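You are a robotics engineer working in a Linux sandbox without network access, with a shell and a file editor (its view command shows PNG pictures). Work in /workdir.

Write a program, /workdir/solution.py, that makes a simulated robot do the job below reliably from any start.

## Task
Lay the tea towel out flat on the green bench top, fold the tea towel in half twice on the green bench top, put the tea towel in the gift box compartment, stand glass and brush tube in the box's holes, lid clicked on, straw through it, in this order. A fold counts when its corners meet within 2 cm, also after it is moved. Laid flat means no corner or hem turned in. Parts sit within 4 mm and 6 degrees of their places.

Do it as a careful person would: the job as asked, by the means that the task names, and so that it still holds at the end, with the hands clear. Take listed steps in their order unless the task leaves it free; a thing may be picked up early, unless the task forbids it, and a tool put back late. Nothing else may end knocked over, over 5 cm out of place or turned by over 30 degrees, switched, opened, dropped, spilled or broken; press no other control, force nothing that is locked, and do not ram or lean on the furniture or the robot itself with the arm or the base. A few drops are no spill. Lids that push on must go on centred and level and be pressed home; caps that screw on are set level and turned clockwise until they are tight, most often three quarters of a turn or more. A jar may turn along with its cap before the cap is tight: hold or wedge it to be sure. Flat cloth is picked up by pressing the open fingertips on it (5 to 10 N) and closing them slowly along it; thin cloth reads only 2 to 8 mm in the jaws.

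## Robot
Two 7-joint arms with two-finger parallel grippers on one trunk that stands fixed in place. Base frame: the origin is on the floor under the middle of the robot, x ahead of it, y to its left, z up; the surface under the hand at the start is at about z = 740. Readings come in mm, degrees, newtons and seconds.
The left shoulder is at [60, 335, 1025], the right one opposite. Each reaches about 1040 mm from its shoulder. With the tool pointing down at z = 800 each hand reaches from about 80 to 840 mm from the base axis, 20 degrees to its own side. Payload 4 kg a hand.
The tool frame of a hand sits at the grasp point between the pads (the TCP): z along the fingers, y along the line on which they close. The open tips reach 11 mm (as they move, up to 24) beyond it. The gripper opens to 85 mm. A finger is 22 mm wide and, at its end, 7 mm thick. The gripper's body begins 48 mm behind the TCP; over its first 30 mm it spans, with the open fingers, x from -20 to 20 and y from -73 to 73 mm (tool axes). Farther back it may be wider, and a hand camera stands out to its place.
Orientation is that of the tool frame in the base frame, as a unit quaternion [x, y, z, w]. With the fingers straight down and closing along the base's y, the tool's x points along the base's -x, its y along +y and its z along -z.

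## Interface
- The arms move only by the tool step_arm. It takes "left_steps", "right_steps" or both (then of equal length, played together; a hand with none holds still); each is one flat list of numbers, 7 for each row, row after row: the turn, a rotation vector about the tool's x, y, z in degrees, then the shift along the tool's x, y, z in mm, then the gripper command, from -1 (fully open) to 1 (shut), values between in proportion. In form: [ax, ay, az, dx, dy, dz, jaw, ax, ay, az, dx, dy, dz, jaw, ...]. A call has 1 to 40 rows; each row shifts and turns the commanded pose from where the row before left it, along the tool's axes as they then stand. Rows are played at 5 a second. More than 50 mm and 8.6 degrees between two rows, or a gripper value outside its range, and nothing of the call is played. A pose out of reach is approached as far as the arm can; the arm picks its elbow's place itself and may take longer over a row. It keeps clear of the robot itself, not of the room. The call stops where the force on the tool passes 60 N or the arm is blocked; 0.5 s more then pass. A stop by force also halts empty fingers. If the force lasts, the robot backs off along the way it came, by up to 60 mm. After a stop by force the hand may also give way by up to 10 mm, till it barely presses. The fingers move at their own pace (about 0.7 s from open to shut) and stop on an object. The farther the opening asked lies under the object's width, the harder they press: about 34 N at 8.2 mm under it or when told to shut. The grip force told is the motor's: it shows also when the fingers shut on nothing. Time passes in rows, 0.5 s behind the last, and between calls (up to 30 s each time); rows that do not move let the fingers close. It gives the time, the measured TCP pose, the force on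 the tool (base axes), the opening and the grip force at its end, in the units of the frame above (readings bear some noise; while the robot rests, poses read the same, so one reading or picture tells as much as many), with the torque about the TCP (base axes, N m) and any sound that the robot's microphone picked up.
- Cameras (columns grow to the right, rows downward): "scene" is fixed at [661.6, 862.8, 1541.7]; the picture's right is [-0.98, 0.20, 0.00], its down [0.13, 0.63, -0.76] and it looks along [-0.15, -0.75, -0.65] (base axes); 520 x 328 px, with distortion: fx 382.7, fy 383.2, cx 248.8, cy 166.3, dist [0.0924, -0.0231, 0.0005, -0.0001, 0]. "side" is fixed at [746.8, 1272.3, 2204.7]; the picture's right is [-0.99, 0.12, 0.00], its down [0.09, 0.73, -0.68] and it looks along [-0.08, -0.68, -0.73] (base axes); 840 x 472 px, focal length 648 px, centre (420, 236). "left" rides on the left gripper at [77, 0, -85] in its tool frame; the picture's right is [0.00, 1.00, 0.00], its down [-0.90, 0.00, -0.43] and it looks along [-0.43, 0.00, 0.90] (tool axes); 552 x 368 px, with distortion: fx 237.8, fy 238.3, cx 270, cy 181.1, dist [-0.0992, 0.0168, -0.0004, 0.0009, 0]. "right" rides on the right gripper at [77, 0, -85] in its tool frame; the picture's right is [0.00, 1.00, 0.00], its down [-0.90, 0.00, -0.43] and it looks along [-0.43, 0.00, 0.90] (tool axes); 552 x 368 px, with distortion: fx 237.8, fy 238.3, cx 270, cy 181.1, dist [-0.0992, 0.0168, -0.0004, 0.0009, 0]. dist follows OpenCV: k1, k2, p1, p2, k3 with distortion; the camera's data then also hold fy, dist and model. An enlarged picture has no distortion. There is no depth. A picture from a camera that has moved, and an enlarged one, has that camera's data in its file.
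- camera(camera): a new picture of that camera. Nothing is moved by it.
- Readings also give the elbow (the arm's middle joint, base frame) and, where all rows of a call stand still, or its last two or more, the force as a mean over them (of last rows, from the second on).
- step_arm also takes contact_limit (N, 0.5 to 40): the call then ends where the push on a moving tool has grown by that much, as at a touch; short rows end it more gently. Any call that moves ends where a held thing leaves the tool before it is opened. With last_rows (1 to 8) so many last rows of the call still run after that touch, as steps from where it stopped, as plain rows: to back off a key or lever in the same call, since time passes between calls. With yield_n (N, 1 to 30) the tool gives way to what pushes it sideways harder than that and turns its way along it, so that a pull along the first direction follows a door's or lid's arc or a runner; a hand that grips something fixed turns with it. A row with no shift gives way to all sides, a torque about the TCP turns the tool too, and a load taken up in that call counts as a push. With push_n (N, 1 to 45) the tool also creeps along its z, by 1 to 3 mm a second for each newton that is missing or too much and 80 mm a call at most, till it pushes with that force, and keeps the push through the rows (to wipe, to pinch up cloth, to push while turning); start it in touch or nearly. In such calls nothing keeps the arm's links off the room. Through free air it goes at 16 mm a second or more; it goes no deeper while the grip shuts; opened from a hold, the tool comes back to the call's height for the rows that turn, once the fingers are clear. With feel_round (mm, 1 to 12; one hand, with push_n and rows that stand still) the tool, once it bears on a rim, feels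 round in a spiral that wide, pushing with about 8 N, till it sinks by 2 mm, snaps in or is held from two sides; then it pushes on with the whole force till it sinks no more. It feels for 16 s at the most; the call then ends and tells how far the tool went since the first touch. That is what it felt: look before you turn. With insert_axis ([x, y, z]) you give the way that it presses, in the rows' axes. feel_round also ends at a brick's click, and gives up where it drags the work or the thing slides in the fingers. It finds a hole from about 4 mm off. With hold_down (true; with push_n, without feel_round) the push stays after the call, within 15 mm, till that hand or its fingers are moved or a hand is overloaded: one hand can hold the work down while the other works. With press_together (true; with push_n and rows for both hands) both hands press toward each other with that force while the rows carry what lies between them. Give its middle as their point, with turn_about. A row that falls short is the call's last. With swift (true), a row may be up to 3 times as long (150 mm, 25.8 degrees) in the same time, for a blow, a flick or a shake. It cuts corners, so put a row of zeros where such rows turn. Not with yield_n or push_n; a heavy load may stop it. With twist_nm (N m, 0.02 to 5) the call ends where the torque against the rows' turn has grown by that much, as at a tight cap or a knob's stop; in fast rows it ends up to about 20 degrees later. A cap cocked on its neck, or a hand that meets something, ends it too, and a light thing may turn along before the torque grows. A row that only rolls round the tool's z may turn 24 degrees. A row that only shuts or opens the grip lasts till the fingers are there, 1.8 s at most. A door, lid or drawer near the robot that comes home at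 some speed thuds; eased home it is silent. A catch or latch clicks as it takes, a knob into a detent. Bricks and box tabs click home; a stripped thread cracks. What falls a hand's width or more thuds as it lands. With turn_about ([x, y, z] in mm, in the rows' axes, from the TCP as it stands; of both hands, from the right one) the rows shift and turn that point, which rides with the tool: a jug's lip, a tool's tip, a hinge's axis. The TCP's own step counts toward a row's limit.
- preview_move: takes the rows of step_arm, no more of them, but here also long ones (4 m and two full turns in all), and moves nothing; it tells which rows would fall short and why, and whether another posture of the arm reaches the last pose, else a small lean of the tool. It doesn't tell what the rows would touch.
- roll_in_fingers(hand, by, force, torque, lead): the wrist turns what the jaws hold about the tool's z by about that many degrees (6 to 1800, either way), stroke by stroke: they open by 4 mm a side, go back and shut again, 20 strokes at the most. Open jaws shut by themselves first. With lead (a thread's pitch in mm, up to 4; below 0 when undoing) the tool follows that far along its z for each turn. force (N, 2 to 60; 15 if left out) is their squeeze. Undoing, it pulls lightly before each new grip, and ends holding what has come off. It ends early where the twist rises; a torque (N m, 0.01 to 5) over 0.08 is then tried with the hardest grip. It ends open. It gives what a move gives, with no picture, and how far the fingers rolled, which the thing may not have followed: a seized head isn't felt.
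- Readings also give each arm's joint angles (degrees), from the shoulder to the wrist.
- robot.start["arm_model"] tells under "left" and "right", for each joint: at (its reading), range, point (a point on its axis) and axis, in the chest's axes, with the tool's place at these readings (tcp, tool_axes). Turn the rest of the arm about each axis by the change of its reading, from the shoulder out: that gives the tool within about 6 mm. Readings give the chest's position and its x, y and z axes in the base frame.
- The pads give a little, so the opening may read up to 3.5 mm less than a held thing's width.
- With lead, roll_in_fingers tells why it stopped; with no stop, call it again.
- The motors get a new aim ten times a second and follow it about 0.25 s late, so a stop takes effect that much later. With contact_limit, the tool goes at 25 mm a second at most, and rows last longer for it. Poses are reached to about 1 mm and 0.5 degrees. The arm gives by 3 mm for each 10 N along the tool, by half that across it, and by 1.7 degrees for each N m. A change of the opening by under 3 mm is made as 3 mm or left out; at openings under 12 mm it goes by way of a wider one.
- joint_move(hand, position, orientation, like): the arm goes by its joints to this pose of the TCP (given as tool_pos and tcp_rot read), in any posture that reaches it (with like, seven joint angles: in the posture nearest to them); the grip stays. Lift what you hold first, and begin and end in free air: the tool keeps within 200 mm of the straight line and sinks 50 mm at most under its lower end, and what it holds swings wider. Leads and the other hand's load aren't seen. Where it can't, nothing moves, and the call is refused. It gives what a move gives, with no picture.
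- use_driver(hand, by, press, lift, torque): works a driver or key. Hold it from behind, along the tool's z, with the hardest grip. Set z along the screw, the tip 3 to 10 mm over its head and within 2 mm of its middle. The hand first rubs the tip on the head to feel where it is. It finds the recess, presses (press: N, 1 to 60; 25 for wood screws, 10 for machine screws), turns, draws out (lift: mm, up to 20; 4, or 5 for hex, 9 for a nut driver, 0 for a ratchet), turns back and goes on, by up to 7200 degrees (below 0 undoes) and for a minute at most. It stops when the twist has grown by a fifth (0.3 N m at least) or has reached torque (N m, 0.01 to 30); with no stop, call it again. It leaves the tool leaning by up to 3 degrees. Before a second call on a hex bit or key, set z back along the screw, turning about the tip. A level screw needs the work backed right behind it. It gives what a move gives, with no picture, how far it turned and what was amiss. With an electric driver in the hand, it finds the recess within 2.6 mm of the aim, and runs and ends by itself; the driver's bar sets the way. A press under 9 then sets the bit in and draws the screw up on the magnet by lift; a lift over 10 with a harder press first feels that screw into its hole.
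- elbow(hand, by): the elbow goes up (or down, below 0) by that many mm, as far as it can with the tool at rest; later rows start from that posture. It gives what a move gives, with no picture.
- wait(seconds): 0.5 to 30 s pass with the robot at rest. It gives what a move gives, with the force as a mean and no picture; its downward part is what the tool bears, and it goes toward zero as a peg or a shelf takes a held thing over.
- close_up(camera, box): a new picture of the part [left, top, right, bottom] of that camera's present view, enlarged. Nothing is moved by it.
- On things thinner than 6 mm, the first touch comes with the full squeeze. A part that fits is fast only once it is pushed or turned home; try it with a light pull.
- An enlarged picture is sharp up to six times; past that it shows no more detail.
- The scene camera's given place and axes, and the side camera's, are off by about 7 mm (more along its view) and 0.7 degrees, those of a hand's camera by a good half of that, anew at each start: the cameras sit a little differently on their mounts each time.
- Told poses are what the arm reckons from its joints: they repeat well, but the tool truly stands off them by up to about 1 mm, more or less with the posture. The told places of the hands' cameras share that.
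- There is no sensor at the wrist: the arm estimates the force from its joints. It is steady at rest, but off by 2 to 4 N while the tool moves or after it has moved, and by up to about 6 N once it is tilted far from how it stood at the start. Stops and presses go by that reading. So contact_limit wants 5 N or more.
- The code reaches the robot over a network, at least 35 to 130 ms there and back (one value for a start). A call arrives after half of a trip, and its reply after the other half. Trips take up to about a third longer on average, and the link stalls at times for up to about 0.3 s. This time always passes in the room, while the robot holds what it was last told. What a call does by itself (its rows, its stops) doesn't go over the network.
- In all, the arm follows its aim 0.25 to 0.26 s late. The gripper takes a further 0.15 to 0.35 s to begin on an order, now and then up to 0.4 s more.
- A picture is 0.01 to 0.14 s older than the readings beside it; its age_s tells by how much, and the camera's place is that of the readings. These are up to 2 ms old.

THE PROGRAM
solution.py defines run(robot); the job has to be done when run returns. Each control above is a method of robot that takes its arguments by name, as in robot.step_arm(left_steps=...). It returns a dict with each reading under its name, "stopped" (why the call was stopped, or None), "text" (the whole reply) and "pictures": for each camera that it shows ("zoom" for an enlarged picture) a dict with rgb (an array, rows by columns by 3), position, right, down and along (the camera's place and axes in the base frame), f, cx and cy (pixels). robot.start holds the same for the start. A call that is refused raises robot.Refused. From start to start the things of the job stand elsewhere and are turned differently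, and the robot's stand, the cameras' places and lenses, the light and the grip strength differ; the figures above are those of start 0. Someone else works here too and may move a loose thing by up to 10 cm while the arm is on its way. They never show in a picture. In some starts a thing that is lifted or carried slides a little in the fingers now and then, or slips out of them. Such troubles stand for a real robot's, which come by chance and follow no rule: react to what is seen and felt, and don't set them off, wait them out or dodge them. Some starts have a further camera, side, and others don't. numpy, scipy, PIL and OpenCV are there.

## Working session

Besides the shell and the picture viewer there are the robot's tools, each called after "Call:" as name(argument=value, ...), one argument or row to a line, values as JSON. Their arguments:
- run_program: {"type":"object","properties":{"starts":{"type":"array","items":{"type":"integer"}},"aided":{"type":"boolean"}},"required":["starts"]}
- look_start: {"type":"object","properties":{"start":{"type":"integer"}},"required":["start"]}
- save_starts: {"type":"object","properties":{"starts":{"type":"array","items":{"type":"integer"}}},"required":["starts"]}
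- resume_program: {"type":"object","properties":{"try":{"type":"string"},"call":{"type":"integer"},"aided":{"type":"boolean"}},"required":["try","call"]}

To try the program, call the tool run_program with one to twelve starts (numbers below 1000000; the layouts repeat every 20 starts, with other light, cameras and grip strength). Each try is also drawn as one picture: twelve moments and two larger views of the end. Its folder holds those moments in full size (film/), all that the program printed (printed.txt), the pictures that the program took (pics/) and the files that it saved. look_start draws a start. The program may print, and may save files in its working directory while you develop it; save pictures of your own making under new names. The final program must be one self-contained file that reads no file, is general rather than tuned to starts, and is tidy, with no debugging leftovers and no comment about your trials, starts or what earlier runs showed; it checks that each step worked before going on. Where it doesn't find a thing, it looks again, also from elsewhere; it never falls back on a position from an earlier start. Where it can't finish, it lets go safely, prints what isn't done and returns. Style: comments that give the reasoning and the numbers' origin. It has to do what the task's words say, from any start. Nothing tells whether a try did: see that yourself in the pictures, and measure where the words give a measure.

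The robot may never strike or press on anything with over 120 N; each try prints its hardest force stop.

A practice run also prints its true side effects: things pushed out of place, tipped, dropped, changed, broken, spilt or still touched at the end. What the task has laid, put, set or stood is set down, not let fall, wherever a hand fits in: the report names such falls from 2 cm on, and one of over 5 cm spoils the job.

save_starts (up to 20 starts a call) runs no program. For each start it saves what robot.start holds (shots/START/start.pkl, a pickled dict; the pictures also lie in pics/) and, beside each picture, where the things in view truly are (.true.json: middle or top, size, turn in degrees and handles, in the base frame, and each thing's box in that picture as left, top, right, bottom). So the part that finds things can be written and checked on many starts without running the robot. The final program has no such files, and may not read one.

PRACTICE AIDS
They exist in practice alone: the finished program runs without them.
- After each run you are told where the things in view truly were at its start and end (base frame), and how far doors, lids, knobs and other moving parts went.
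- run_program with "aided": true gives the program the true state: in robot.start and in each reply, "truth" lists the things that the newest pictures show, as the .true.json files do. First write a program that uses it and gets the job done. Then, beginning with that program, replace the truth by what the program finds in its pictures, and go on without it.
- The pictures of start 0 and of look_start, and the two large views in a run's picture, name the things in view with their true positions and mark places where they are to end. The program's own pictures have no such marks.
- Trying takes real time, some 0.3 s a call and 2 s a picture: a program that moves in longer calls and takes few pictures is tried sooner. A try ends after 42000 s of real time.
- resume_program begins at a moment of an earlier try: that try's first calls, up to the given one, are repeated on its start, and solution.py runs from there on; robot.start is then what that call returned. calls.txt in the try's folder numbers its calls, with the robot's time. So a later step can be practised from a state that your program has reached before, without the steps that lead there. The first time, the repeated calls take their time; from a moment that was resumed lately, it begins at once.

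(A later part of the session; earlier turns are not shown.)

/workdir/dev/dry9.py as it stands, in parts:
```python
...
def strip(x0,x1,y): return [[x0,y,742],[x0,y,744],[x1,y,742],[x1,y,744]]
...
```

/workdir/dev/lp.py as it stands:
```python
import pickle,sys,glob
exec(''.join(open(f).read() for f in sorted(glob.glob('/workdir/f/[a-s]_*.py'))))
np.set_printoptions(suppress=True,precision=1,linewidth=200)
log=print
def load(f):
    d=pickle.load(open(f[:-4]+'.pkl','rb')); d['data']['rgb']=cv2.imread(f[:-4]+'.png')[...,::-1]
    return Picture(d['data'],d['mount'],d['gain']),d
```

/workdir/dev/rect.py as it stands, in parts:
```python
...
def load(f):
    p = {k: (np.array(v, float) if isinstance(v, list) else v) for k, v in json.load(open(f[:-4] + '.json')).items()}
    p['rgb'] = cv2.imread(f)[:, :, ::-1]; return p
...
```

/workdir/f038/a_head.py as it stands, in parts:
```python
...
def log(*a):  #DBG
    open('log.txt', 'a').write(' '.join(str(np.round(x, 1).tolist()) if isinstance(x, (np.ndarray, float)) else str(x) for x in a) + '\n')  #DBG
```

```bash
cd /workdir; cat f/t_res.py; cat dev/cidx.py; cat dev/dryc.py; ls runs/038_start509 | head -20
```

```text
import glob
def setup(robot, run, shut=()):
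    arms = Arms(robot); eyes = Eyes(arms); D = f'/workdir/runs/{run}/'
    for f in sorted(glob.glob(D + 's1[0-4]_*.pkl')):
        d = pickle.load(open(f, 'rb')); eyes.mount[d['hand']], eyes.gain[d['hand']] = d['mount'], d['gain']
    for h in shut: arms.aim[h][6] = 0
    work = TowelWork.__new__(TowelWork); work.arms, work.eyes, work.box = arms, eyes, None
    _, work.edge, _, work.y0 = [float(w) if w[0].isdigit() else w for w in next(l for l in open(D + 'log.txt') if l.startswith('edge')).split()]
    work.aside = np.array([work.edge + 150, work.y0 - 280, 1030, -135, 0, 0, 85]); CFG['budget'] = 1e9
    return arms, eyes, work
def state(work, tag):
    towel = work.find((work.edge + 200, work.y0 + LONG / 2), tag=tag); c = towel.corners(Y)
    z = [int(towel.true[np.argmin(np.linalg.norm(towel.true[:, :2] - q, axis=1)), 2] - 740) for q in c]
    off = [int(np.min(np.linalg.norm(towel.true[:, :2] - q, axis=1))) for q in c]
    line = ' '.join(map(str, ['STATE', tag, round(float(towel.area) / LONG / SHORT, 2), [int(towel.corner_patch(q)) for q in c], np.linalg.norm(c - np.roll(c, -1, axis=0), axis=1).astype(int).tolist(), 'skew', round(length(c[0] - c[2]) - length(c[1] - c[3])), 'z', z, 'off', off]))
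    log(line); print(line)
    return towel
def ruck(arms, corner, out, inside, opening, least):
    """partial pinch across the diagonal and back"""
    at = corner - inside * out
    yaw = nearest(heading(out), 180 + heading(at - SHOULDER['left'][:2]), 180)
    spot = Pinch(at, at, yaw, opening); aim = lambda o, h: pinch_aim('left', spot, o, h)
    hover(arms, {'left': aim(opening, 55)})
    arms.move(speed=30, keep=True, left=aim(opening, 9)); arms.move(speed=6, keep=True, left=aim(opening, -PRESS))
    n = int(np.ceil((opening - least) / 11.5)); os_ = [*np.linspace(opening, least, n + 1), least, *np.linspace(least, 85, n + 2), 85]
    path = [with_jaw(aim(a, -PRESS), b) for a, b in zip(os_, os_[1:])]
    for i, p in enumerate(path): p[:2] += (-1) ** i * toward(yaw)
    arms.move(left=path + [aim(85, 8), aim(85, 50)])
def run(robot):
    try: exp(robot)
    except Exception: print(traceback.format_exc())
def tr(work, tag, near):
    CFG['tag'] = tag; work.eyes.close(work.arms.tip('left')[:2], 760, 110); t = work.eyes.fresh.get('tea towel')
    if t:
        c = np.array(t['own_corners']); k = c[np.argmin(np.linalg.norm(c[:, :2] - near, axis=1))]
        print(tag, 'corner', (k - [*near, 740]).round().tolist(), 'tip', (work.arms.tip('left') - [*near, 740]).round().tolist(), 'w', work.arms.opening('left'))
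def flick(work, corner, out, inside, opening, up, back):
    arms = work.arms; at = corner - inside * out
    yaw = nearest(heading(out) + 90, 180 + heading(at - SHOULDER['left'][:2]), 180)
    take(arms, lambda more: {'left': Pinch(at, at, yaw, opening)})
    aim = lambda b, h, o=0: tip_aim('left', at - b * out, h, yaw, o)
    arms.move(left=aim(15, up), speed=30, rest=2); tr(work, 'up', corner)
    arms.move(left=aim(back, 10), speed=15); tr(work, 'down', corner)
    return at - back * out, yaw
def pk(work, tag):
    arms = work.arms; tip = arms.tip('left'); CFG['tag'] = tag; work.eyes.close(tip[:2], tip[2], 55); t = work.eyes.fresh.get('tea towel')
    if t:
        c = np.array(t['own_corners']); k = c[np.argmin(np.linalg.norm(c - tip, axis=1))]
        print(tag, 'corner-tip', (k - tip).round().tolist(), 'h', round(tip[2] - 740), 'w', arms.opening('left'))
def to_release(work, corner, pin=None, peek=False, end=14, tilt=0):
    arms = work.arms; along = unit(arms.tip('right')[:2] - corner)
    take(arms, lambda more: {'left': (pin or hem_pinch)(corner, along, -left_of(along), 240, more)})
    if peek: pk(work, 'pinch')
    line = Line(arms); span = LONG - 59
    at = lambda x, height, t=0: [work.edge + x, work.y0 + LONG / 2, height, 90, span, t]
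    line.go([[KEEP, KEEP, 130, KEEP, KEEP, 0], at(75, 317), at(-30, 307), at(-30, 217)], 38, rest=3)
    if peek: pk(work, 'hang')
    line.go([at(65, 202), at(320, end, tilt)], 26)
    if peek: pk(work, 'laid')
    return line
def far_peek(work, tag, point):
    r = work.arms.robot; p = r.start['pictures'].get('scene') or r.camera(camera='scene')['pictures']['scene']
    d = np.array(point) - p['position']; u = p['cx'] + p['f'] * (d @ p['right']) / (d @ p['along']); v = p['cy'] + p['f'] * (d @ p['down']) / (d @ p['along'])
    u, v = int(np.clip(u, 71, 448)), int(np.clip(v, 51, 276))
    reply = r.close_up(camera='scene', box=[u - 70, v - 50, u + 70, v + 50]); NSHOT[0] += 1
    cv2.imwrite(f's{NSHOT[0]:02d}_{tag}.png', next(iter(reply['pictures'].values()))['rgb'][..., ::-1])
    print(tag, [(np.array(t['own_corners']) - [0, 0, 740]).astype(int).tolist() for t in reply['truth'] if t['name'] == 'tea towel'])
def diag(work, keys, peek=(), more=12, speed=32):
    arms = work.arms; line = Line(arms); angle, span = 58, min(452 + more, line.span + more)
    end = np.array([work.edge + 35, work.y0 + 25]) + span / 2 * toward(angle)
    at = lambda d, h: [*(end + d * toward(angle - 90)), h, angle, span, 0]
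    line.go([[KEEP, KEEP, 110, KEEP, KEEP, 0], at(*keys[0])], 40, rest=2)
    for i, key in enumerate(keys[1:] + [(0, 16)]):
        if i in peek: far_peek(work, 'k%d' % i, [*line.pose[:2], 780])
        line.go([at(*key)], speed)
    set_down(arms, 'left')
    towel = work.look((work.edge + 290, work.y0 + 220), 430, tag='diag')
    print('off', [int(np.linalg.norm(towel.outline - c[:2], axis=1).min()) for c in towel.true], 'patch', [int(towel.corner_patch(c[:2])) for c in towel.true])
import sys,re,glob,ast,numpy as np
for d in sorted(sum([glob.glob(f'/workdir/runs/{r}_start*') for r in sys.argv[1:]],[])):
    L=open(d+'/log.txt').read().split('\n'); true=None
    for i,l in enumerate(L):
        if l.startswith('     true'): true=np.array(ast.literal_eval(l[10:l.index(' open')]))
        if l.startswith('SLANT'): sl=float(l.split()[1])
        if l.startswith('VAR'): var=l
        if l.startswith('THIRD'):
            c=np.array(ast.literal_eval(l[6:l.index(']')+1])); k=int(np.argmin(np.linalg.norm(true[:,:2]-c,axis=1))); off=np.linalg.norm(true[k,:2]-c)
            st=[]
            for m in L[i+1:]:
                if m.startswith(('LONG','FOLD1')): st.append(m[:4]); break
                if m.startswith('STATE'): st.append(m[m.index('['):m.index(']')+1]+('i' if 'ironed' in m else ''))
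            print(d[-12:], 'idx',k,'sl',locals().get('sl'),'off %2d'%off, ' '.join(st)[:110])
"""dry run of the cloth steps: scripted towel shapes, IK reach check"""
import os,sys; os.makedirs('/tmp/dry',exist_ok=True); os.chdir('/tmp/dry')
exec(open('/workdir/dev/lp.py').read())
sys.path.insert(0,'/workdir/dev'); import fake
L=int(sys.argv[1]); R=fake.Fake(L); T=R.T; XE=T['green bench top']['top'][0]-405
if len(sys.argv)>2: log=lambda *a:None
K=np.array(T['gift box compartment']['top'][:2]); ax=unit(K-T['gift box']['centre'][:2]); ins=K-145*ax
box=Box(ins,ins,ax,ins,K,corners_of(ins+109*ax,ax,300,290)); tc=np.array(T['narrow parts tray']['centre'][:2]); tray=Tray(tc,-Y,corners_of(tc,-Y,280,95))
survey=lambda a,e,h='left':(a.move(**{'right':PARKED,h:view_aim(LOOKOUTS[0],1280,165 if h=='left' else -195)}),(box,tray))[1]
cnt={}; CUR=['']
def shape(tag):
    n=cnt[tag]=cnt.get(tag,0)+1; y=work.y0+217 if tag!='edge' else 0
    if tag=='edge': return (900,900),0,10,10
    if tag=='state': return ((XE+180,450),30,250,120) if n==1 else ((XE+200,y),92,435,290)
    if tag=='tail':
        t=arms.tip('left')[:2]; return t-240*toward(55),55,480,70
    if tag=='diag': return (XE+240,work.y0+220),58+CFG.get('sl',0),420,220
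    if tag=='fold1': return (XE+150,y),91,435,141
    if tag=='end': return ([XE+290,XE+237,XE+194,XE+155,XE+96][n-1],640),2 if n<4 else -33,435 if n<4 else 217,141
    if tag in('far','f2over','hang'): return (XE+80,640),1,300,141
    if tag=='fold2': return (XE+122,640),1,217,141
    return K,heading(left_of(ax)),217,141
def close_up(camera,box):
    p,Rr=R.p[camera]; c,s=toward(25.5); A=Rr.apply([[0,1,0],[-c,0,-s],[-s,0,c]]); k=552/(box[2]-box[0])
    d=dict(position=p+Rr.apply(CAMERA),right=A[0],down=A[1],along=A[2],f=238*k,cx=(270-box[0])*k,cy=(181-box[1])*k)
    H=int((box[3]-box[1])*k); P=Picture(d).place(np.stack(np.meshgrid(np.arange(552)+.5,np.arange(H)+.5),-1),742)
    CUR[0]=CFG.get('tag'); m,a,l,w=shape(CFG.get('tag')); u,v=np.abs((P-m)@toward(a)),np.abs((P-m)@toward(a+90))
    im=np.where((P[...,0]>XE)[...,None],BENCH_COLOUR,[50,52,55]); on=(u<l/2)&(v<w/2); im[on]=200
    im[on&((abs(l/2-u-30)<3)|(abs(w/2-v-23)<4))]=[150,55,55]; d['rgb']=im.astype(np.uint8)
    return dict(pictures={'zoom':d})
R.close_up=close_up; R.camera=lambda camera:close_up(camera,[0,0,552,368]); R.st['stopped']=None; R.st['text']=''
CFG.update(budget=1000)
Towel.corner_patch=lambda s,c:500
Towel.stripes_slant=lambda s,a:float(os.environ.get('SL',-1))
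_f=Towel.farthest
def _far(s,w):
    if abs(heading(w)-68)<1: return np.array([XE+295.,work.y0+440])
    return _f(s,w)
Towel.farthest=_far
_i=Towel.__init__
def _init(s,*a,**k):
    tag=CUR[0]; _i(s,*a,**k)
    if tag=='diag': s.outline=np.array([[XE+415.,work.y0+190],[XE+310.,work.y0+35]])
Towel.__init__=_init
arms=Arms(R); eyes=Eyes(arms); survey(arms,eyes); work=TowelWork(arms,eyes,box,tray)
CFG.update(slack=55,release=(38,20)); c=corners_of(work.middle,Y,435,290)[[0,1,3,2]]; cnt['state']=1
for k,w in ((0,X-Y),(1,-X-Y)):
    tw=work.find(work.middle,tag='state'); print('start',k,work.in_reach(c[k:k+1]),round(work.stretch(c[k],unit(w),400))); Towel.stripes_slant=lambda s,a:2*k-1
    print('open',work.open_up()); work.smooth(work.find(work.middle,tag='state'),bool(k),22)
if os.environ.get('ALL'):
    work.put_in_box(work.fold_again(work.fold_once(c))); print('-- out'); work.lay_down(); work.take_out_of_box()
print('done',R.st['time_s'])
calls.txt
film
film.png
log.txt
pics
printed.txt
s01_survey.pkl
s01_survey.png
s02_insert.pkl
s02_insert.png
s03_survey.pkl
s03_survey.png
s04_calib.pkl
s04_calib.png
s05_calib.pkl
s05_calib.png
s06_calib.pkl
s06_calib.png
s07_calib.pkl
s07_calib.png
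```

```bash
cd /workdir; for k in 402 404 405 408 410 413 415 417 418 419; do echo $k; grep -E '^(FOLD1|FOLD2|STACK|CLAMPED|HANG|LAID|BOX|     in frame)' runs/029_start$k/log.txt | cut -c1-170 ; done
```

```text
402
FOLD1 445 158 [429, 147, 444, 149] patches [571, 576] [[-1.0, -2.0, -11.0], [1.0, 9.0, 7.0]]
FOLD2 223 152 patch 571 ['max', 19, 'xy', 16, [[8, -2, 12], [2, -4, 2], [-2, 2, 3], [-8, 2, 1]]]
STACK [252. 640.] -35 224 153 ['max', 16, 'xy', 13, [[-4, 4, 10], [0, 4, 2], [0, -3, 2], [4, -6, 1]]]
STACK [194. 643.] -33 223 154 ['max', 17, 'xy', 14, [[-6, 4, 9], [0, 4, 0], [2, -3, 1], [4, -6, -1]]]
CLAMPED w 6.0 ['max', 16, 'xy', 12, [[-4, 4, 25], [-2, 4, 19], [1, -3, 17], [4, -5, 14]]]
HANG w 4.4 ['max', 16, 'xy', 10, [[-1, 4, 276], [0, 4, 271], [1, -3, 267], [1, -6, 264]]]
LAID w 4.4 ['max', 15, 'xy', 9, [[-1, 4, 51], [0, 4, 47], [1, -3, 42], [1, -5, 39]]]
BOX ['max', 15, 'xy', 10, [[-2, 4, 16], [0, 4, 10], [1, -2, 9], [0, -6, 5]]]
     in frame [[-3, 4], [-1, 3], [2, -2], [1, -5]] corner [-89.0, -81.0] centre [7.0, -3.0] top 766.0 [223.0, 129.0]
404
FOLD1 445 155 [440, 125, 438, 147] patches [643, 585] [[1.0, -2.0, -2.0], [2.0, 0.0, 2.0]]
FOLD2 220 151 patch 497 ['max', 23, 'xy', 10, [[6, 2, 5], [0, -6, 22], [-3, 3, 1], [-4, 1, 3]]]
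STACK [302. 644.] -35 222 154 ['max', 22, 'xy', 9, [[-6, 2, 5], [3, 4, 21], [1, -4, 1], [2, -3, 3]]]
STACK [244. 640.] -33 222 154 ['max', 23, 'xy', 9, [[-6, 2, 2], [2, 4, 20], [1, -4, -2], [2, -3, 0]]]
CLAMPED w 6.0 ['max', 12, 'xy', 9, [[-4, 2, 23], [-2, 3, 24], [3, -4, 16], [2, -2, 17]]]
HANG w 4.1 ['max', 9, 'xy', 6, [[-3, 1, 273], [-2, 2, 270], [3, -1, 268], [2, -3, 267]]]
LAID w 4.4 ['max', 8, 'xy', 6, [[-2, 1, 51], [-2, 2, 49], [3, 0, 45], [2, -2, 45]]]
BOX ['max', 17, 'xy', 16, [[-4, 2, 7], [-8, 2, 5], [8, -2, 12], [4, -2, 11]]]
     in frame [[-5, 1], [-8, 1], [8, -1], [5, -1]] corner [-94.0, 84.0] centre [8.0, 14.0] top 774.0 [215.0, 139.0]
405
FOLD1 443 155 [431, 146, 440, 146] patches [477, 490] [[0.0, -2.0, 2.0], [0.0, 1.0, -2.0]]
FOLD2 222 149 patch 634 ['max', 15, 'xy', 6, [[-2, 0, 1], [-2, 1, 3], [4, 0, 5], [0, -2, 16]]]
STACK [251. 643.] -34 223 152 ['max', 14, 'xy', 6, [[0, -1, 1], [1, -2, 3], [-3, 2, 5], [1, 1, 15]]]
STACK [196. 642.] -34 224 152 ['max', 19, 'xy', 7, [[1, -1, -4], [2, -2, -2], [-4, 2, 4], [0, 1, 15]]]
CLAMPED w 5.1 ['max', 8, 'xy', 6, [[1, 0, 19], [2, -2, 19], [-2, 2, 24], [-1, 0, 25]]]
HANG w 4.5 ['max', 11, 'xy', 11, [[-2, -6, 270], [5, 2, 267], [-1, 0, 270], [-1, 2, 270]]]
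LAID w 4.8 ['max', 11, 'xy', 11, [[-2, -6, 46], [4, 2, 42], [-2, 0, 46], [0, 2, 45]]]
BOX ['max', 14, 'xy', 11, [[2, -5, 13], [4, -2, 13], [-2, 1, 7], [-3, 5, 5]]]
     in frame [[4, -3], [4, 1], [-3, 0], [-6, 2]] corner [-91.0, 77.0] centre [9.0, 6.0] top 765.0 [219.0, 134.0]
408
FOLD1 447 154 [438, 144, 447, 147] patches [641, 589] [[-2.0, -3.0, -8.0], [2.0, 5.0, 1.0]]
FOLD2 222 150 patch 576 ['max', 11, 'xy', 10, [[-1, 1, 8], [-4, 3, 2], [1, -1, 10], [3, -4, 6]]]
STACK [256. 642.] -35 224 151 ['max', 9, 'xy', 8, [[0, -1, 7], [1, -3, 1], [0, 0, 9], [0, 5, 6]]]
STACK [194. 644.] -34 223 151 ['max', 17, 'xy', 9, [[-2, -1, 1], [2, -4, -9], [0, 0, 7], [0, 4, 1]]]
CLAMPED w 5.1 ['max', 25, 'xy', 19, [[-4, -3, 22], [14, -1, 10], [-5, 0, 26], [-5, 3, 24]]]
HANG w 4.3 ['max', 25, 'xy', 15, [[-3, 0, 269], [9, -6, 254], [-4, 2, 274], [-2, 4, 273]]]
LAID w 4.3 ['max', 25, 'xy', 11, [[-3, 0, 47], [6, -6, 29], [-2, 2, 52], [-1, 4, 50]]]
BOX ['max', 16, 'xy', 9, [[-2, 1, 16], [0, -5, 5], [0, 1, 20], [2, 4, 15]]]
     in frame [[-2, -1], [3, -4], [0, 1], [-2, 4]] corner [-91.0, -80.0] centre [4.0, -3.0] top 764.0 [224.0, 133.0]
410
FOLD1 446 156 [435, 147, 443, 130] patches [591, 0] [[0.0, 2.0, -1.0], [12.0, -7.0, 14.0]]
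FOLD1 448 154 [440, 138, 446, 147] patches [456, 531] [[-1.0, -1.0, -9.0], [1.0, -3.0, 1.0]]
FOLD2 223 153 patch 616 ['max', 29, 'xy', 16, [[0, 4, 1], [-2, 4, 2], [8, 2, 2], [-4, -10, 26]]]
STACK [254. 646.] -35 223 155 ['max', 29, 'xy', 16, [[-1, -3, 1], [0, -5, 2], [-7, 3, 2], [9, 4, 26]]]
STACK [194. 643.] -33 223 155 ['max', 29, 'xy', 15, [[-1, -3, 0], [0, -5, 1], [-7, 3, 1], [8, 5, 26]]]
CLAMPED w 6.5 ['max', 12, 'xy', 10, [[1, -2, 16], [2, -4, 17], [-4, 4, 24], [1, 4, 21]]]
HANG w 4.3 ['max', 9, 'xy', 7, [[-1, -3, 271], [4, -1, 267], [-2, 3, 273], [0, 0, 269]]]
LAID w 4.3 ['max', 10, 'xy', 7, [[-1, -3, 48], [4, 0, 43], [-2, 3, 51], [0, 1, 46]]]
BOX ['max', 17, 'xy', 14, [[4, -4, 15], [6, -4, 14], [-6, 2, 12], [-5, 6, 5]]]
     in frame [[6, 0], [7, 1], [-5, -2], [-7, 1]] corner [-89.0, 83.0] centre [10.0, 11.0] top 769.0 [218.0, 136.0]
413
FOLD1 447 153 [440, 125, 442, 147] patches [531, 537] [[0.0, -2.0, -10.0], [0.0, -1.0, 2.0]]
FOLD2 219 150 patch 504 ['max', 27, 'xy', 14, [[2, 2, 9], [-6, -8, 28], [2, 3, 5], [1, 3, 7]]]
STACK [255. 643.] -35 220 152 ['max', 28, 'xy', 14, [[-3, 0, 9], [10, 2, 29], [-4, 0, 5], [-3, -2, 7]]]
STACK [194. 642.] -33 220 152 ['max', 31, 'xy', 14, [[-3, 0, 8], [10, 3, 28], [-4, 0, 1], [-3, -2, 3]]]
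CLAMPED w 4.4 ['max', 7, 'xy', 7, [[-1, 0, 26], [3, 4, 25], [-1, -1, 24], [-1, -2, 25]]]
HANG w 4.4 ['max', 7, 'xy', 4, [[0, 1, 275], [1, 1, 271], [-2, -2, 277], [0, 1, 276]]]
LAID w 4.4 ['max', 8, 'xy', 4, [[0, 1, 49], [1, 1, 45], [-2, -2, 52], [0, 1, 51]]]
BOX ['max', 13, 'xy', 8, [[0, 1, 12], [-2, 4, 5], [2, -3, 15], [0, -1, 14]]]
     in frame [[-1, 0], [-4, 1], [3, -1], [1, 0]] corner [-95.0, 83.0] centre [7.0, 10.0] top 775.0 [220.0, 133.0]
415
FOLD1 445 153 [434, 146, 440, 143] patches [553, 450] [[-3.0, -6.0, 0.0], [1.0, 8.0, 7.0]]
FOLD2 220 151 patch 720 ['max', 18, 'xy', 16, [[6, -3, 9], [2, -4, 3], [-1, 2, 2], [-7, 6, 1]]]
STACK [252. 644.] -35 222 153 ['max', 16, 'xy', 15, [[-2, 6, 8], [1, 4, 3], [0, -2, 2], [2, -8, 1]]]
STACK [192. 644.] -34 221 153 ['max', 19, 'xy', 14, [[-4, 6, 8], [0, 4, -2], [0, -2, -5], [2, -8, -5]]]
CLAMPED w 4.3 ['max', 17, 'xy', 15, [[-3, 6, 27], [0, 4, 24], [-1, -1, 23], [3, -8, 20]]]
HANG w 4.0 ['max', 10, 'xy', 9, [[-2, 1, 272], [-2, -3, 271], [0, -1, 272], [5, 3, 267]]]
LAID w 4.3 ['max', 10, 'xy', 9, [[-2, 0, 47], [-2, -2, 47], [0, 0, 48], [6, 2, 44]]]
BOX ['max', 16, 'xy', 15, [[-6, 0, 7], [-3, -2, 9], [0, 0, 10], [9, 0, 13]]]
     in frame [[-5, -3], [-2, -3], [0, 0], [7, 5]] corner [-92.0, 83.0] centre [11.0, 17.0] top 763.0 [218.0, 129.0]
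417
FOLD1 446 154 [437, 146, 446, 147] patches [657, 582] [[-2.0, 4.0, 0.0], [-1.0, -5.0, -2.0]]
FOLD2 217 151 patch 499 ['max', 6, 'xy', 5, [[2, 0, 4], [-1, 2, 3], [0, -2, 6], [-1, 0, 5]]]
STACK [250. 644.] -34 220 154 ['max', 5, 'xy', 4, [[-2, 1, 4], [-1, -2, 3], [1, 2, 6], [1, -1, 5]]]
STACK [194. 644.] -33 220 152 ['max', 8, 'xy', 4, [[-1, 1, -4], [0, -2, -4], [1, 2, 3], [1, -1, 2]]]
CLAMPED w 4.7 ['max', 5, 'xy', 3, [[-1, 1, 24], [0, -2, 22], [0, 1, 26], [1, -1, 24]]]
HANG w 4.3 ['max', 10, 'xy', 9, [[-2, -4, 279], [0, -3, 279], [0, 2, 276], [3, 4, 275]]]
LAID w 4.3 ['max', 9, 'xy', 9, [[-2, -4, 52], [0, -2, 52], [0, 2, 49], [3, 4, 49]]]
BOX ['max', 12, 'xy', 11, [[-1, -4, 9], [3, -4, 10], [-2, 6, 7], [0, 2, 8]]]
     in frame [[1, -4], [4, -2], [-4, 5], [-1, 2]] corner [-94.0, 80.0] centre [10.0, 13.0] top 766.0 [220.0, 137.0]
418
FOLD1 441 155 [429, 147, 438, 146] patches [621, 582] [[0.0, -4.0, -3.0], [3.0, 5.0, 5.0]]
FOLD2 220 151 patch 510 ['max', 13, 'xy', 10, [[-2, 1, 2], [-6, 2, 1], [4, 0, 9], [2, -2, 5]]]
STACK [250. 646.] -35 222 153 ['max', 12, 'xy', 9, [[0, -1, 2], [4, -3, 1], [-4, 2, 9], [0, 3, 5]]]
STACK [193. 643.] -33 222 154 ['max', 15, 'xy', 9, [[0, -1, -4], [4, -3, -8], [-4, 2, 4], [-2, 3, 0]]]
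CLAMPED w 4.8 ['max', 12, 'xy', 9, [[0, -1, 22], [4, -3, 19], [-4, 2, 27], [0, 2, 23]]]
HANG w 4.4 ['max', 8, 'xy', 6, [[0, 0, 271], [2, -1, 270], [-2, 3, 274], [0, -1, 271]]]
LAID w 4.4 ['max', 8, 'xy', 6, [[1, 0, 47], [2, -1, 46], [-3, 3, 50], [-1, -2, 47]]]
BOX ['max', 18, 'xy', 16, [[2, -2, 11], [7, -2, 14], [-8, 4, 5], [-2, 0, 7]]]
     in frame [[2, -1], [7, 0], [-8, 2], [-2, -1]] corner [-90.0, 79.0] centre [12.0, 12.0] top 761.0 [217.0, 133.0]
419
FOLD1 447 152 [437, 128, 446, 150] patches [542, 492] [[0.0, -3.0, -7.0], [2.0, 5.0, 2.0]]
FOLD2 225 153 patch 627 ['max', 25, 'xy', 16, [[8, -2, 20], [5, -4, 18], [-5, 3, 4], [-7, 4, 1]]]
STACK [246. 640.] -35 227 155 ['max', 24, 'xy', 16, [[-5, 6, 19], [-2, 6, 16], [3, -5, 4], [4, -7, 1]]]
STACK [192. 643.] -34 227 155 ['max', 24, 'xy', 16, [[-6, 6, 17], [-3, 6, 15], [3, -4, 3], [5, -6, -1]]]
CLAMPED w 4.8 ['max', 19, 'xy', 16, [[-6, 5, 25], [-4, 6, 21], [4, -5, 16], [6, -6, 14]]]
HANG w 4.0 ['max', 14, 'xy', 8, [[-4, 1, 273], [-3, -2, 271], [3, 1, 264], [4, 0, 262]]]
LAID w 4.4 ['max', 14, 'xy', 10, [[-5, 2, 47], [-4, -2, 45], [4, 1, 39], [5, -1, 38]]]
BOX ['max', 23, 'xy', 22, [[-10, 6, 5], [-7, -2, 8], [6, -2, 13], [10, -2, 14]]]
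     in frame [[-11, 0], [-5, -5], [6, 2], [10, 3]] corner [-84.0, 79.0] centre [16.0, 7.0] top 770.0 [211.0, 139.0]
```

```bash
cd /workdir; cat > /tmp/lo.py <<'E'
import glob,re,ast
from collections import Counter
C=Counter()
for d in sorted(glob.glob('runs/038_start*')):
    op=None
    for l in open(d+'/log.txt'):
        if l.startswith('     true'): op=l[l.index(' open')+6:].split()[0]; t=l
        if l.startswith('STATE'):
            a=[ast.literal_eval(x) for x in re.findall(r'\[[^]]*\]',l)]; w=l.split(); share=float(w[1]); skew=int(w[w.index('skew')+1])
            ok=share>=0.97 and min(a[0])>340 and min(a[1][0],a[1][2])>278 and abs(skew)<20
            C[ok,op]+=1
            if ok and op!='True': print(d[-3:],l.strip(),t[t.index(' open'):].strip())
print(C)
E
python3 /tmp/lo.py; grep -m3 '     true' runs/038_start501/log.txt
```

```text
500 STATE 1.0 patches [481, 474, 506, 587] sides [287, 437, 292, 425] skew -9 z [1, 7, 2, 17] at [5.0, -5.0] open 0.98 top 757.0 sides [287, 436, 290, 418] diag 516 513
500 STATE 1.0 patches [562, 479, 506, 625] sides [292, 439, 293, 425] skew -7 z [1, 6, 3, 9] at [8.0, -5.0] open 0.98 top 749.0 sides [293, 436, 292, 423] diag 519 519
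500 STATE 1.0 patches [587, 477, 499, 621] sides [294, 436, 297, 435] skew -7 z [1, 7, 3, 10] at [31.0, -28.0] open 1.0 top 750.0 sides [296, 433, 293, 432] diag 524 524
500 STATE 1.0 patches [378, 546, 513, 443] sides [280, 430, 292, 427] skew 11 z [22, 2, 1, 15] at [-2.0, 2.0] open 0.97 top 762.0 sides [290, 410, 273, 434] diag 510 504
500 STATE 1.0 patches [510, 526, 513, 488] sides [289, 433, 295, 432] skew 5 z [11, 1, 1, 10] at [3.0, 5.0] open 0.98 top 751.0 sides [294, 425, 286, 434] diag 520 515
500 STATE 1.0 patches [522, 542, 533, 522] sides [297, 430, 295, 435] skew 5 z [9, 1, 1, 10] at [19.0, 23.0] open 1.0 top 750.0 sides [293, 431, 294, 433] diag 524 520
500 STATE 1.0 patches [508, 400, 463, 542] sides [291, 436, 292, 432] skew 13 z [1, 13, 19, 1] at [22.0, 19.0] open 0.99 top 759.0 sides [288, 427, 289, 432] diag 522 512
500 STATE 1.0 patches [528, 416, 434, 526] sides [291, 436, 291, 433] skew 15 z [1, 13, 19, 2] at [40.0, 37.0] open 0.99 top 759.0 sides [288, 423, 288, 434] diag 520 512
501 STATE 1.0 patches [445, 483, 562, 441] sides [287, 438, 297, 433] skew 16 z [1, 1, 1, 1] at [47.0, 73.0] open 1.0 top 751.0 sides [296, 432, 286, 435] diag 530 514
501 STATE 1.0 patches [578, 441, 414, 456] sides [296, 431, 286, 433] skew 16 z [1, 1, 1, 1] at [-4.0, 13.0] open 1.0 top 752.0 sides [296, 429, 288, 429] diag 528 510
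501 STATE 1.0 patches [569, 445, 398, 492] sides [296, 425, 293, 437] skew 19 z [1, 1, 1, 1] at [17.0, 16.0] open 0.99 top 749.0 sides [295, 424, 290, 434] diag 529 511
501 STATE 1.0 patches [567, 468, 423, 531] sides [294, 431, 295, 434] skew 14 z [1, 1, 1, 1] at [62.0, 71.0] open 1.0 top 749.0 sides [294, 429, 293, 433] diag 529 515
501 STATE 1.0 patches [418, 517, 558, 474] sides [291, 436, 297, 436] skew 15 z [1, 1, 4, 2] at [41.0, 12.0] open 0.98 top 750.0 sides [295, 434, 292, 432] diag 530 516
501 STATE 1.0 patches [429, 522, 571, 432] sides [292, 436, 295, 436] skew 15 z [1, 1, 4, 1] at [67.0, 36.0] open 1.0 top 750.0 sides [295, 434, 292, 433] diag 530 516
501 STATE 1.0 patches [553, 452, 443, 355] sides [294, 437, 281, 424] skew 17 z [1, 2, 1, 1] at [3.0, 14.0] open 0.98 top 756.0 sides [295, 434, 282, 418] diag 526 503
503 STATE 1.0 patches [414, 533, 456, 450] sides [286, 436, 294, 432] skew 15 z [1, 12, 1, 1] at [-1.0, 8.0] open 0.98 top 752.0 sides [294, 431, 283, 430] diag 529 507
503 STATE 1.0 patches [463, 517, 479, 454] sides [293, 433, 295, 438] skew 13 z [1, 13, 1, 1] at [16.0, 26.0] open 1.0 top 753.0 sides [295, 435, 289, 427] diag 530 510
503 STATE 1.0 patches [450, 519, 481, 450] sides [290, 432, 294, 437] skew 14 z [1, 13, 1, 1] at [46.0, 66.0] open 1.0 top 753.0 sides [294, 435, 289, 426] diag 530 510
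503 STATE 1.0 patches [528, 483, 445, 562] sides [297, 432, 297, 436] skew 18 z [5, 1, 1, 5] at [11.0, 8.0] open 0.99 top 748.0 sides [295, 430, 295, 432] diag 531 513
503 STATE 1.0 patches [515, 483, 470, 562] sides [297, 432, 297, 439] skew 13 z [6, 1, 1, 5] at [31.0, 28.0] open 1.0 top 747.0 sides [296, 431, 295, 433] diag 530 517
506 STATE 1.0 patches [429, 470, 486, 569] sides [286, 435, 295, 432] skew -18 z [5, 3, 1, 1] at [67.0, -86.0] open 0.99 top 755.0 sides [293, 434, 284, 426] diag 528 508
507 STATE 1.0 patches [456, 463, 468, 542] sides [294, 430, 295, 438] skew 13 z [8, 4, 6, 1] at [46.0, -12.0] open 0.99 top 749.0 sides [290, 427, 295, 436] diag 526 516
509 STATE 1.0 patches [510, 384, 477, 481] sides [294, 439, 296, 430] skew 16 z [3, 7, 10, 1] at [-0.0, 7.0] open 1.0 top 750.0 sides [292, 432, 293, 429] diag 526 514
509 STATE 1.0 patches [567, 357, 506, 562] sides [294, 435, 297, 438] skew 19 z [3, 6, 12, 1] at [30.0, 8.0] open 1.0 top 752.0 sides [292, 428, 293, 437] diag 529 515
509 STATE 1.0 patches [567, 432, 479, 569] sides [293, 439, 297, 438] skew 15 z [3, 7, 11, 1] at [43.0, 27.0] open 1.0 top 751.0 sides [290, 431, 294, 436] diag 529 517
510 STATE 1.0 patches [499, 459, 474, 560] sides [294, 436, 294, 435] skew 12 z [1, 1, 12, 1] at [12.0, 25.0] open 1.0 top 752.0 sides [294, 430, 293, 436] diag 526 520
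510 STATE 1.0 patches [486, 470, 477, 562] sides [293, 435, 296, 437] skew 11 z [1, 1, 12, 1] at [65.0, 88.0] open 1.0 top 752.0 sides [293, 430, 293, 436] diag 525 520
510 STATE 1.0 patches [492, 472, 499, 551] sides [292, 439, 298, 435] skew 15 z [1, 1, 12, 1] at [5.0, 10.0] open 1.0 top 752.0 sides [293, 432, 294, 435] diag 527 519
510 STATE 1.0 patches [488, 456, 513, 544] sides [292, 438, 297, 436] skew 15 z [1, 1, 13, 1] at [44.0, 63.0] open 1.0 top 753.0 sides [292, 432, 294, 436] diag 527 519
510 STATE 1.0 patches [369, 465, 495, 441] sides [286, 439, 294, 426] skew 12 z [1, 1, 11, 1] at [2.0, 4.0] open 0.98 top 751.0 sides [288, 433, 291, 425] diag 519 515
510 STATE 1.0 patches [510, 479, 479, 531] sides [292, 438, 297, 433] skew 10 z [1, 1, 11, 1] at [18.0, 21.0] open 1.0 top 751.0 sides [294, 433, 293, 434] diag 526 521
510 STATE 1.0 patches [517, 461, 488, 524] sides [296, 437, 296, 434] skew 11 z [1, 1, 12, 1] at [31.0, 39.0] open 1.0 top 752.0 sides [294, 431, 293, 434] diag 525 521
510 STATE 1.0 patches [477, 558, 564, 427] sides [291, 441, 296, 434] skew 11 z [2, 1, 3, 1] at [40.0, 36.0] open 1.0 top 750.0 sides [296, 434, 292, 438] diag 530 522
510 STATE 1.0 patches [553, 454, 495, 564] sides [295, 436, 294, 438] skew 16 z [6, 1, 8, 1] at [24.0, 25.0] open 0.99 top 748.0 sides [294, 432, 294, 436] diag 529 519
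511 STATE 1.0 patches [441, 542, 567, 398] sides [294, 439, 288, 428] skew -8 z [1, 4, 6, 2] at [-6.0, -12.0] open 0.99 top 748.0 sides [288, 427, 292, 434] diag 515 524
511 STATE 1.0 patches [506, 596, 540, 391] sides [298, 437, 292, 435] skew -4 z [1, 4, 6, 1] at [20.0, -42.0] open 1.0 top 749.0 sides [290, 435, 296, 434] diag 522 527
511 STATE 1.0 patches [501, 585, 542, 414] sides [296, 438, 294, 434] skew -6 z [1, 4, 6, 2] at [37.0, -61.0] open 1.0 top 749.0 sides [293, 434, 297, 434] diag 522 527
511 STATE 1.0 patches [508, 517, 542, 519] sides [296, 437, 291, 432] skew -8 z [1, 1, 4, 6] at [1.0, -10.0] open 1.0 top 746.0 sides [290, 429, 295, 434] diag 518 525
511 STATE 1.0 patches [508, 526, 571, 513] sides [294, 436, 291, 436] skew -5 z [1, 1, 5, 6] at [15.0, -26.0] open 1.0 top 746.0 sides [288, 433, 294, 433] diag 520 524
511 STATE 1.0 patches [447, 452, 490, 405] sides [291, 436, 291, 391] skew 5 z [1, 3, 1, 1] at [-4.0, -8.0] open 0.94 top 763.0 sides [289, 436, 292, 389] diag 507 501
511 STATE 1.0 patches [567, 470, 492, 587] sides [295, 439, 294, 433] skew -7 z [1, 4, 1, 4] at [5.0, -17.0] open 1.0 top 746.0 sides [295, 436, 293, 432] diag 523 526
511 STATE 1.0 patches [589, 459, 506, 589] sides [297, 436, 295, 435] skew -5 z [1, 4, 1, 3] at [23.0, -36.0] open 1.0 top 746.0 sides [295, 435, 294, 433] diag 523 525
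511 STATE 1.0 patches [429, 582, 531, 402] sides [294, 435, 293, 436] skew 14 z [6, 1, 1, 1] at [60.0, 58.0] open 1.0 top 748.0 sides [294, 434, 292, 433] diag 529 517
511 STATE 1.0 patches [483, 468, 445, 533] sides [291, 438, 293, 432] skew 17 z [1, 1, 6, 1] at [23.0, 17.0] open 0.99 top 749.0 sides [289, 436, 293, 432] diag 531 515
511 STATE 1.0 patches [488, 477, 452, 542] sides [289, 439, 293, 432] skew 17 z [1, 1, 7, 1] at [53.0, 51.0] open 1.0 top 749.0 sides [288, 435, 293, 434] diag 530 516
513 STATE 1.0 patches [445, 510, 537, 382] sides [291, 436, 294, 432] skew 19 z [7, 7, 3, 1] at [50.0, 63.0] open 0.99 top 750.0 sides [294, 429, 290, 434] diag 530 512
513 STATE 1.0 patches [373, 463, 499, 414] sides [294, 429, 294, 435] skew 15 z [6, 10, 1, 1] at [59.0, 5.0] open 1.0 top 750.0 sides [295, 433, 291, 425] diag 528 511
513 STATE 1.0 patches [389, 528, 517, 463] sides [291, 433, 295, 435] skew 13 z [7, 11, 1, 1] at [102.0, 70.0] open 1.0 top 751.0 sides [297, 433, 288, 430] diag 528 514
514 STATE 1.0 patches [542, 477, 411, 441] sides [293, 439, 292, 435] skew -14 z [1, 20, 1, 1] at [31.0, -28.0] open 1.0 top 760.0 sides [292, 430, 286, 434] diag 521 519
516 STATE 1.0 patches [441, 540, 513, 360] sides [291, 435, 286, 414] skew -8 z [15, 3, 1, 1] at [6.0, -14.0] open 0.97 top 755.0 sides [286, 408, 285, 435] diag 502 515
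516 STATE 1.0 patches [479, 537, 506, 438] sides [291, 435, 288, 420] skew -9 z [8, 3, 1, 1] at [7.0, -14.0] open 0.98 top 752.0 sides [289, 417, 287, 435] diag 508 520
516 STATE 1.0 patches [490, 560, 490, 434] sides [296, 434, 290, 434] skew -5 z [6, 2, 1, 1] at [22.0, -28.0] open 0.99 top 748.0 sides [289, 430, 293, 435] diag 518 525
516 STATE 1.0 patches [531, 477, 459, 513] sides [297, 432, 291, 436] skew -6 z [1, 3, 6, 1] at [15.0, -18.0] open 1.0 top 748.0 sides [296, 429, 290, 435] diag 518 525
516 STATE 1.0 patches [546, 497, 443, 537] sides [297, 433, 292, 436] skew -7 z [1, 3, 6, 1] at [30.0, -36.0] open 0.99 top 747.0 sides [296, 430, 291, 435] diag 518 527
516 STATE 1.0 patches [418, 616, 522, 481] sides [297, 439, 295, 430] skew -7 z [1, 9, 1, 2] at [-3.0, -9.0] open 1.0 top 751.0 sides [295, 431, 295, 434] diag 521 525
516 STATE 1.0 patches [459, 648, 524, 477] sides [297, 438, 294, 433] skew -7 z [1, 9, 1, 3] at [10.0, -27.0] open 1.0 top 751.0 sides [293, 433, 295, 434] diag 523 523
516 STATE 1.0 patches [569, 495, 434, 456] sides [294, 437, 296, 435] skew 10 z [4, 1, 3, 1] at [21.0, 15.0] open 1.0 top 748.0 sides [295, 435, 294, 433] diag 529 521
516 STATE 1.0 patches [569, 492, 447, 472] sides [294, 437, 294, 435] skew 11 z [5, 1, 3, 1] at [55.0, 56.0] open 1.0 top 749.0 sides [294, 436, 295, 434] diag 529 522
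516 STATE 1.0 patches [429, 517, 495, 463] sides [285, 436, 295, 429] skew 15 z [4, 1, 1, 1] at [-4.0, 7.0] open 0.99 top 750.0 sides [296, 428, 284, 438] diag 528 514
516 STATE 1.0 patches [483, 524, 492, 456] sides [292, 436, 295, 436] skew 14 z [6, 1, 2, 1] at [23.0, 22.0] open 1.0 top 749.0 sides [296, 434, 292, 435] diag 530 518
516 STATE 1.0 patches [429, 513, 501, 481] sides [291, 437, 297, 437] skew 16 z [7, 1, 3, 1] at [35.0, 52.0] open 1.0 top 749.0 sides [297, 434, 290, 436] diag 531 519
Counter({(True, '1.0'): 37, (False, '0.99'): 20, (False, '1.0'): 18, (False, '0.97'): 15, (False, '0.96'): 14, (True, '0.99'): 13, (False, '0.95'): 12, (False, '0.92'): 11, (True, '0.98'): 8, (False, '0.93'): 8, (False, '0.98'): 7, (False, '0.94'): 6, (False, '0.42'): 6, (False, '0.23'): 5, (False, '0.21'): 4, (False, '0.89'): 4, (False, '0.39'): 4, (False, '0.3'): 4, (False, '0.88'): 3, (False, '0.22'): 3, (False, '0.9'): 3, (False, '0.2'): 3, (False, '0.43'): 3, (False, '0.49'): 2, (False, '0.87'): 2, (True, '0.97'): 2, (False, '0.86'): 2, (False, '0.75'): 2, (False, '0.34'): 2, (False, '0.6'): 2, (False, '0.38'): 2, (False, '0.17'): 1, (False, '0.36'): 1, (False, '0.51'): 1, (False, '0.62'): 1, (False, '0.24'): 1, (False, '0.5'): 1, (False, '0.46'): 1, (False, '0.55'): 1, (False, '0.91'): 1, (False, '0.58'): 1, (False, '0.65'): 1, (True, '0.94'): 1, (False, '0.4'): 1, (False, '0.19'): 1, (False, '0.35'): 1, (False, '0.31'): 1, (False, '0.29'): 1, (False, '0.37'): 1, (False, '0.27'): 1, (False, '0.61'): 1, (False, '0.57'): 1, (False, '0.8'): 1})
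     true [[540, 507, 751], [529, 403, 754], [305, 335, 741], [460, 445, 791]] open 0.23 top 795.0 sides [104, 234, 196, 108] diag 291 88
     true [[721, 766, 794], [593, 578, 741], [472, 358, 770], [513, 533, 741]] open 0.5 top 803.0 sides [233, 252, 182, 316] diag 478 91
     true [[721, 765, 742], [593, 578, 741], [472, 358, 770], [513, 533, 741]] open 0.51 top 775.0 sides [226, 252, 182, 311] diag 477 91
```

```bash
cd /workdir; cat > /tmp/r2.py <<'E'
import sys; sys.argv=['x','038']; __name__='m'
exec(open('dev/rounds.py').read())
for r in R:
    s=r['st']
    if len(s)>1 and not s[0]['ok']: print('PASS' if any(x['ok'] for x in s) else 'fail', r['run'], r['shot'], 'L' if r['sl']<0.07 else 'R', r['pull'], [(x['share'],min(x['p']),x['skew'],min(x['s'][0],x['s'][2]),min(x['s'][1],x['s'][3])) for x in s])
E
python3 /tmp/r2.py | sort | tr -d ' ' | cut -c1-130
cat > /tmp/bx.py <<'E'
import json,glob,numpy as np
for L in range(20):
    T={}
    for f in glob.glob(f'/workdir/shots/{L}/pics/*.true.json'):
        j=json.load(open(f)); j=j if isinstance(j,list) else j.get('things',j.get('truth'))
        for t in j: T[t['name']]=t
    K=np.array(T['gift box compartment']['top'][:2]); ax=K-T['gift box']['centre'][:2]; h=np.degrees(np.arctan2(ax[1],ax[0])); v=K-[60,335]; o=np.degrees(np.arctan2(v[1],v[0]))
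    dev=lambda s:(h+90+s*33.7-o+90)%180-90
    print(L,K.round(),'axis',round(h),'dist',round(np.linalg.norm(v)),'dev normal',round(dev(1)),'mirrored',round(dev(-1)))
E
python3 /tmp/bx.py
```

```text
PASS50033L[22,22][(1.0,418,20,283,422),(1.0,400,13,291,432),(1.0,416,15,291,433)]
PASS50127L[0,22][(1.0,195,15,285,417),(1.0,382,20,283,424),(1.0,441,16,287,433)]
PASS50138L[0,22][(1.0,312,14,289,424),(1.0,418,15,291,436),(1.0,429,15,292,436)]
PASS50318L[0,22][(1.0,254,25,287,432),(1.0,445,18,297,432),(1.0,470,13,297,432)]
PASS50618R[22,22][(1.0,258,-31,264,435),(1.0,400,-23,289,431),(1.0,429,-18,286,432)]
PASS50715L[0,22][(1.0,186,23,276,429),(1.0,229,25,283,430),(1.0,456,13,294,430)]
PASS51015L[22,22][(1.0,240,16,283,429),(1.0,459,12,294,435),(1.0,470,11,293,435)]
PASS51021L[0,22][(1.0,252,20,280,429),(1.0,472,15,292,435),(1.0,456,15,292,436)]
PASS51034L[22,22][(0.9,0,19,243,413),(1.0,405,7,258,428),(1.0,427,11,291,434)]
PASS51039L[0,22][(1.0,294,28,291,427),(1.0,423,25,288,426),(1.0,454,16,294,436)]
PASS51122R[0,22][(1.0,263,-8,273,435),(1.0,508,-8,291,432),(1.0,508,-5,291,436)]
PASS51132L[0,22][(1.0,0,7,282,400),(1.0,279,32,286,432),(1.0,402,14,293,435)]
PASS51145L[22,22][(1.0,254,26,282,417),(1.0,445,17,291,432),(1.0,452,17,289,432)]
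PASS51326L[0,22][(1.0,310,28,276,424),(1.0,398,31,279,426),(1.0,382,19,291,432)]
PASS51335L[22,22][(1.0,47,17,280,424),(1.0,373,15,294,429),(1.0,389,13,291,433)]
PASS51433R[0,22][(1.0,216,-31,277,412),(1.0,166,-31,279,433),(1.0,411,-14,292,435)]
PASS51622R[22,22][(1.0,177,-6,277,427),(1.0,459,-6,291,432),(1.0,443,-7,292,433)]
PASS51627R[0,22][(1.0,123,-9,273,426),(1.0,418,-7,295,430),(1.0,459,-7,294,433)]
PASS51632L[22,22][(1.0,216,29,284,430),(1.0,434,10,294,435),(1.0,447,11,294,435)]
PASS51637L[0,22][(1.0,146,15,279,429),(1.0,429,15,285,429),(1.0,456,14,292,436)]
PASS51647L[0,22][(1.0,112,23,272,429),(1.0,452,22,282,429),(1.0,429,16,291,437)]
fail50041R[22,22][(1.0,2,-45,230,431),(1.0,0,-41,228,437),(1.0,0,-44,229,436)]
fail50115L[22,22][(1.0,126,24,265,422),(1.0,290,21,277,435),(1.0,297,21,278,434)]
fail50333R[22][(1.0,126,-29,292,423),(1.0,144,-20,296,422)]
fail50337R[0,22][(1.0,0,-36,283,411),(1.0,81,-28,296,412),(1.0,76,-48,295,412)]
fail50350R[22][(1.0,123,-62,273,413),(1.0,128,-38,293,412)]
fail50613R[0,22][(1.0,285,-34,261,427),(1.0,258,-40,265,430),(1.0,441,-26,296,435)]
fail50627L[22][(1.0,173,8,274,429),(1.0,175,1,275,432)]
fail50631R[0][(0.9,63,-37,253,429),(1.0,60,-38,255,436)]
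fail50636R[22][(1.0,159,-45,255,433),(1.0,213,-31,264,431)]
fail50641R[0,22][(1.0,108,-53,249,432),(1.0,132,-48,255,430),(1.0,153,-42,274,421)]
fail50650R[0,22][(0.9,0,-48,234,412),(0.9,0,-51,234,420)]
fail50730L[0,22][(1.0,9,42,270,426),(1.0,168,41,274,433),(1.0,9,33,275,435)]
fail50743L[0,22][(1.0,227,34,272,413),(1.0,222,30,273,428),(1.0,252,26,273,436)]
fail50748L[22][(1.0,335,28,274,421),(1.0,380,28,284,420)]
fail50913L[0,22][(1.0,119,34,257,433),(1.0,144,39,271,427),(1.0,148,38,274,427)]
fail50927L[22][(0.9,76,29,259,396),(1.0,99,37,261,432)]
fail50931L[0,22][(1.0,166,43,261,418),(1.0,222,40,274,433),(1.0,236,27,278,437)]
fail50937L[22,22][(1.0,177,29,280,420),(1.0,409,20,291,431),(1.0,391,21,290,433)]
fail50942L[0,22][(0.9,0,57,255,402),(1.0,2,63,266,397),(1.0,144,38,268,426)]
fail50947R[22][(1.0,144,25,267,397),(1.0,177,26,283,422)]
fail51140L[0,22][(0.9,121,30,278,401),(1.0,252,21,281,436),(1.0,270,22,279,435)]
fail51216L[0,22][(1.0,150,26,267,427),(1.0,164,27,263,430),(1.0,175,26,264,433)]
fail51232L[22,22][(1.0,261,25,283,424),(1.0,200,21,276,432),(1.0,195,17,280,436)]
fail51244R[0,22][(1.0,139,-24,270,426),(1.0,231,-28,289,419),(1.0,159,-20,291,422)]
fail51313L[0][(1.0,67,44,262,435),(1.0,78,36,262,434)]
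fail51317L[22][(1.0,72,43,259,429),(1.0,101,30,261,434)]
fail51344L[22,22][(1.0,2,51,242,431),(1.0,0,46,246,435),(1.0,0,45,245,435)]
fail51417R[0,22][(1.0,366,-26,285,397),(0.9,454,-36,292,396),(1.0,119,-19,292,417)]
fail51425R[0,22][(1.0,364,-40,264,427),(1.0,335,-40,268,423),(1.0,371,-23,296,427)]
fail51438R[22][(1.0,144,-34,256,436),(1.0,216,-26,291,421)]
fail51445L[22][(0.9,9,-8,256,425),(0.9,9,-8,260,419)]
fail51642L[22,22][(1.0,0,26,279,414),(1.0,461,25,291,429),(1.0,470,20,293,435)]
0 [529. -76.] axis -93 dist 624 dev normal 72 mirrored 4
1 [624. -17.] axis 0 dist 665 dev normal -24 mirrored 88
2 [649. 102.] axis 44 dist 633 dev normal 9 mirrored -58
3 [601. 103.] axis 103 dist 589 dev normal 70 mirrored 2
4 [653.  -5.] axis -71 dist 684 dev normal 83 mirrored 16
5 [575. -30.] axis -92 dist 631 dev normal 67 mirrored 0
6 [581.   8.] axis -63 dist 615 dev normal -88 mirrored 25
7 [587. -70.] axis -82 dist 665 dev normal 79 mirrored 12
8 [709.  21.] axis 11 dist 721 dev normal -19 mirrored -87
9 [547.  77.] axis 93 dist 551 dev normal 65 mirrored -3
10 [ 537. -181.] axis -93 dist 703 dev normal 78 mirrored 10
11 [594.  78.] axis 114 dist 593 dev normal 84 mirrored 16
12 [568. -44.] axis -72 dist 634 dev normal 88 mirrored 21
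13 [566.  19.] axis -104 dist 597 dev normal 51 mirrored -16
14 [565.  40.] axis 114 dist 585 dev normal 88 mirrored 21
15 [587. 130.] axis 92 dist 565 dev normal 57 mirrored -11
16 [551. 123.] axis 87 dist 535 dev normal 54 mirrored -14
17 [573. -38.] axis -81 dist 634 dev normal 79 mirrored 12
18 [581. -46.] axis -69 dist 645 dev normal -89 mirrored 23
19 [578.  47.] axis -87 dist 593 dev normal 66 mirrored -1
```

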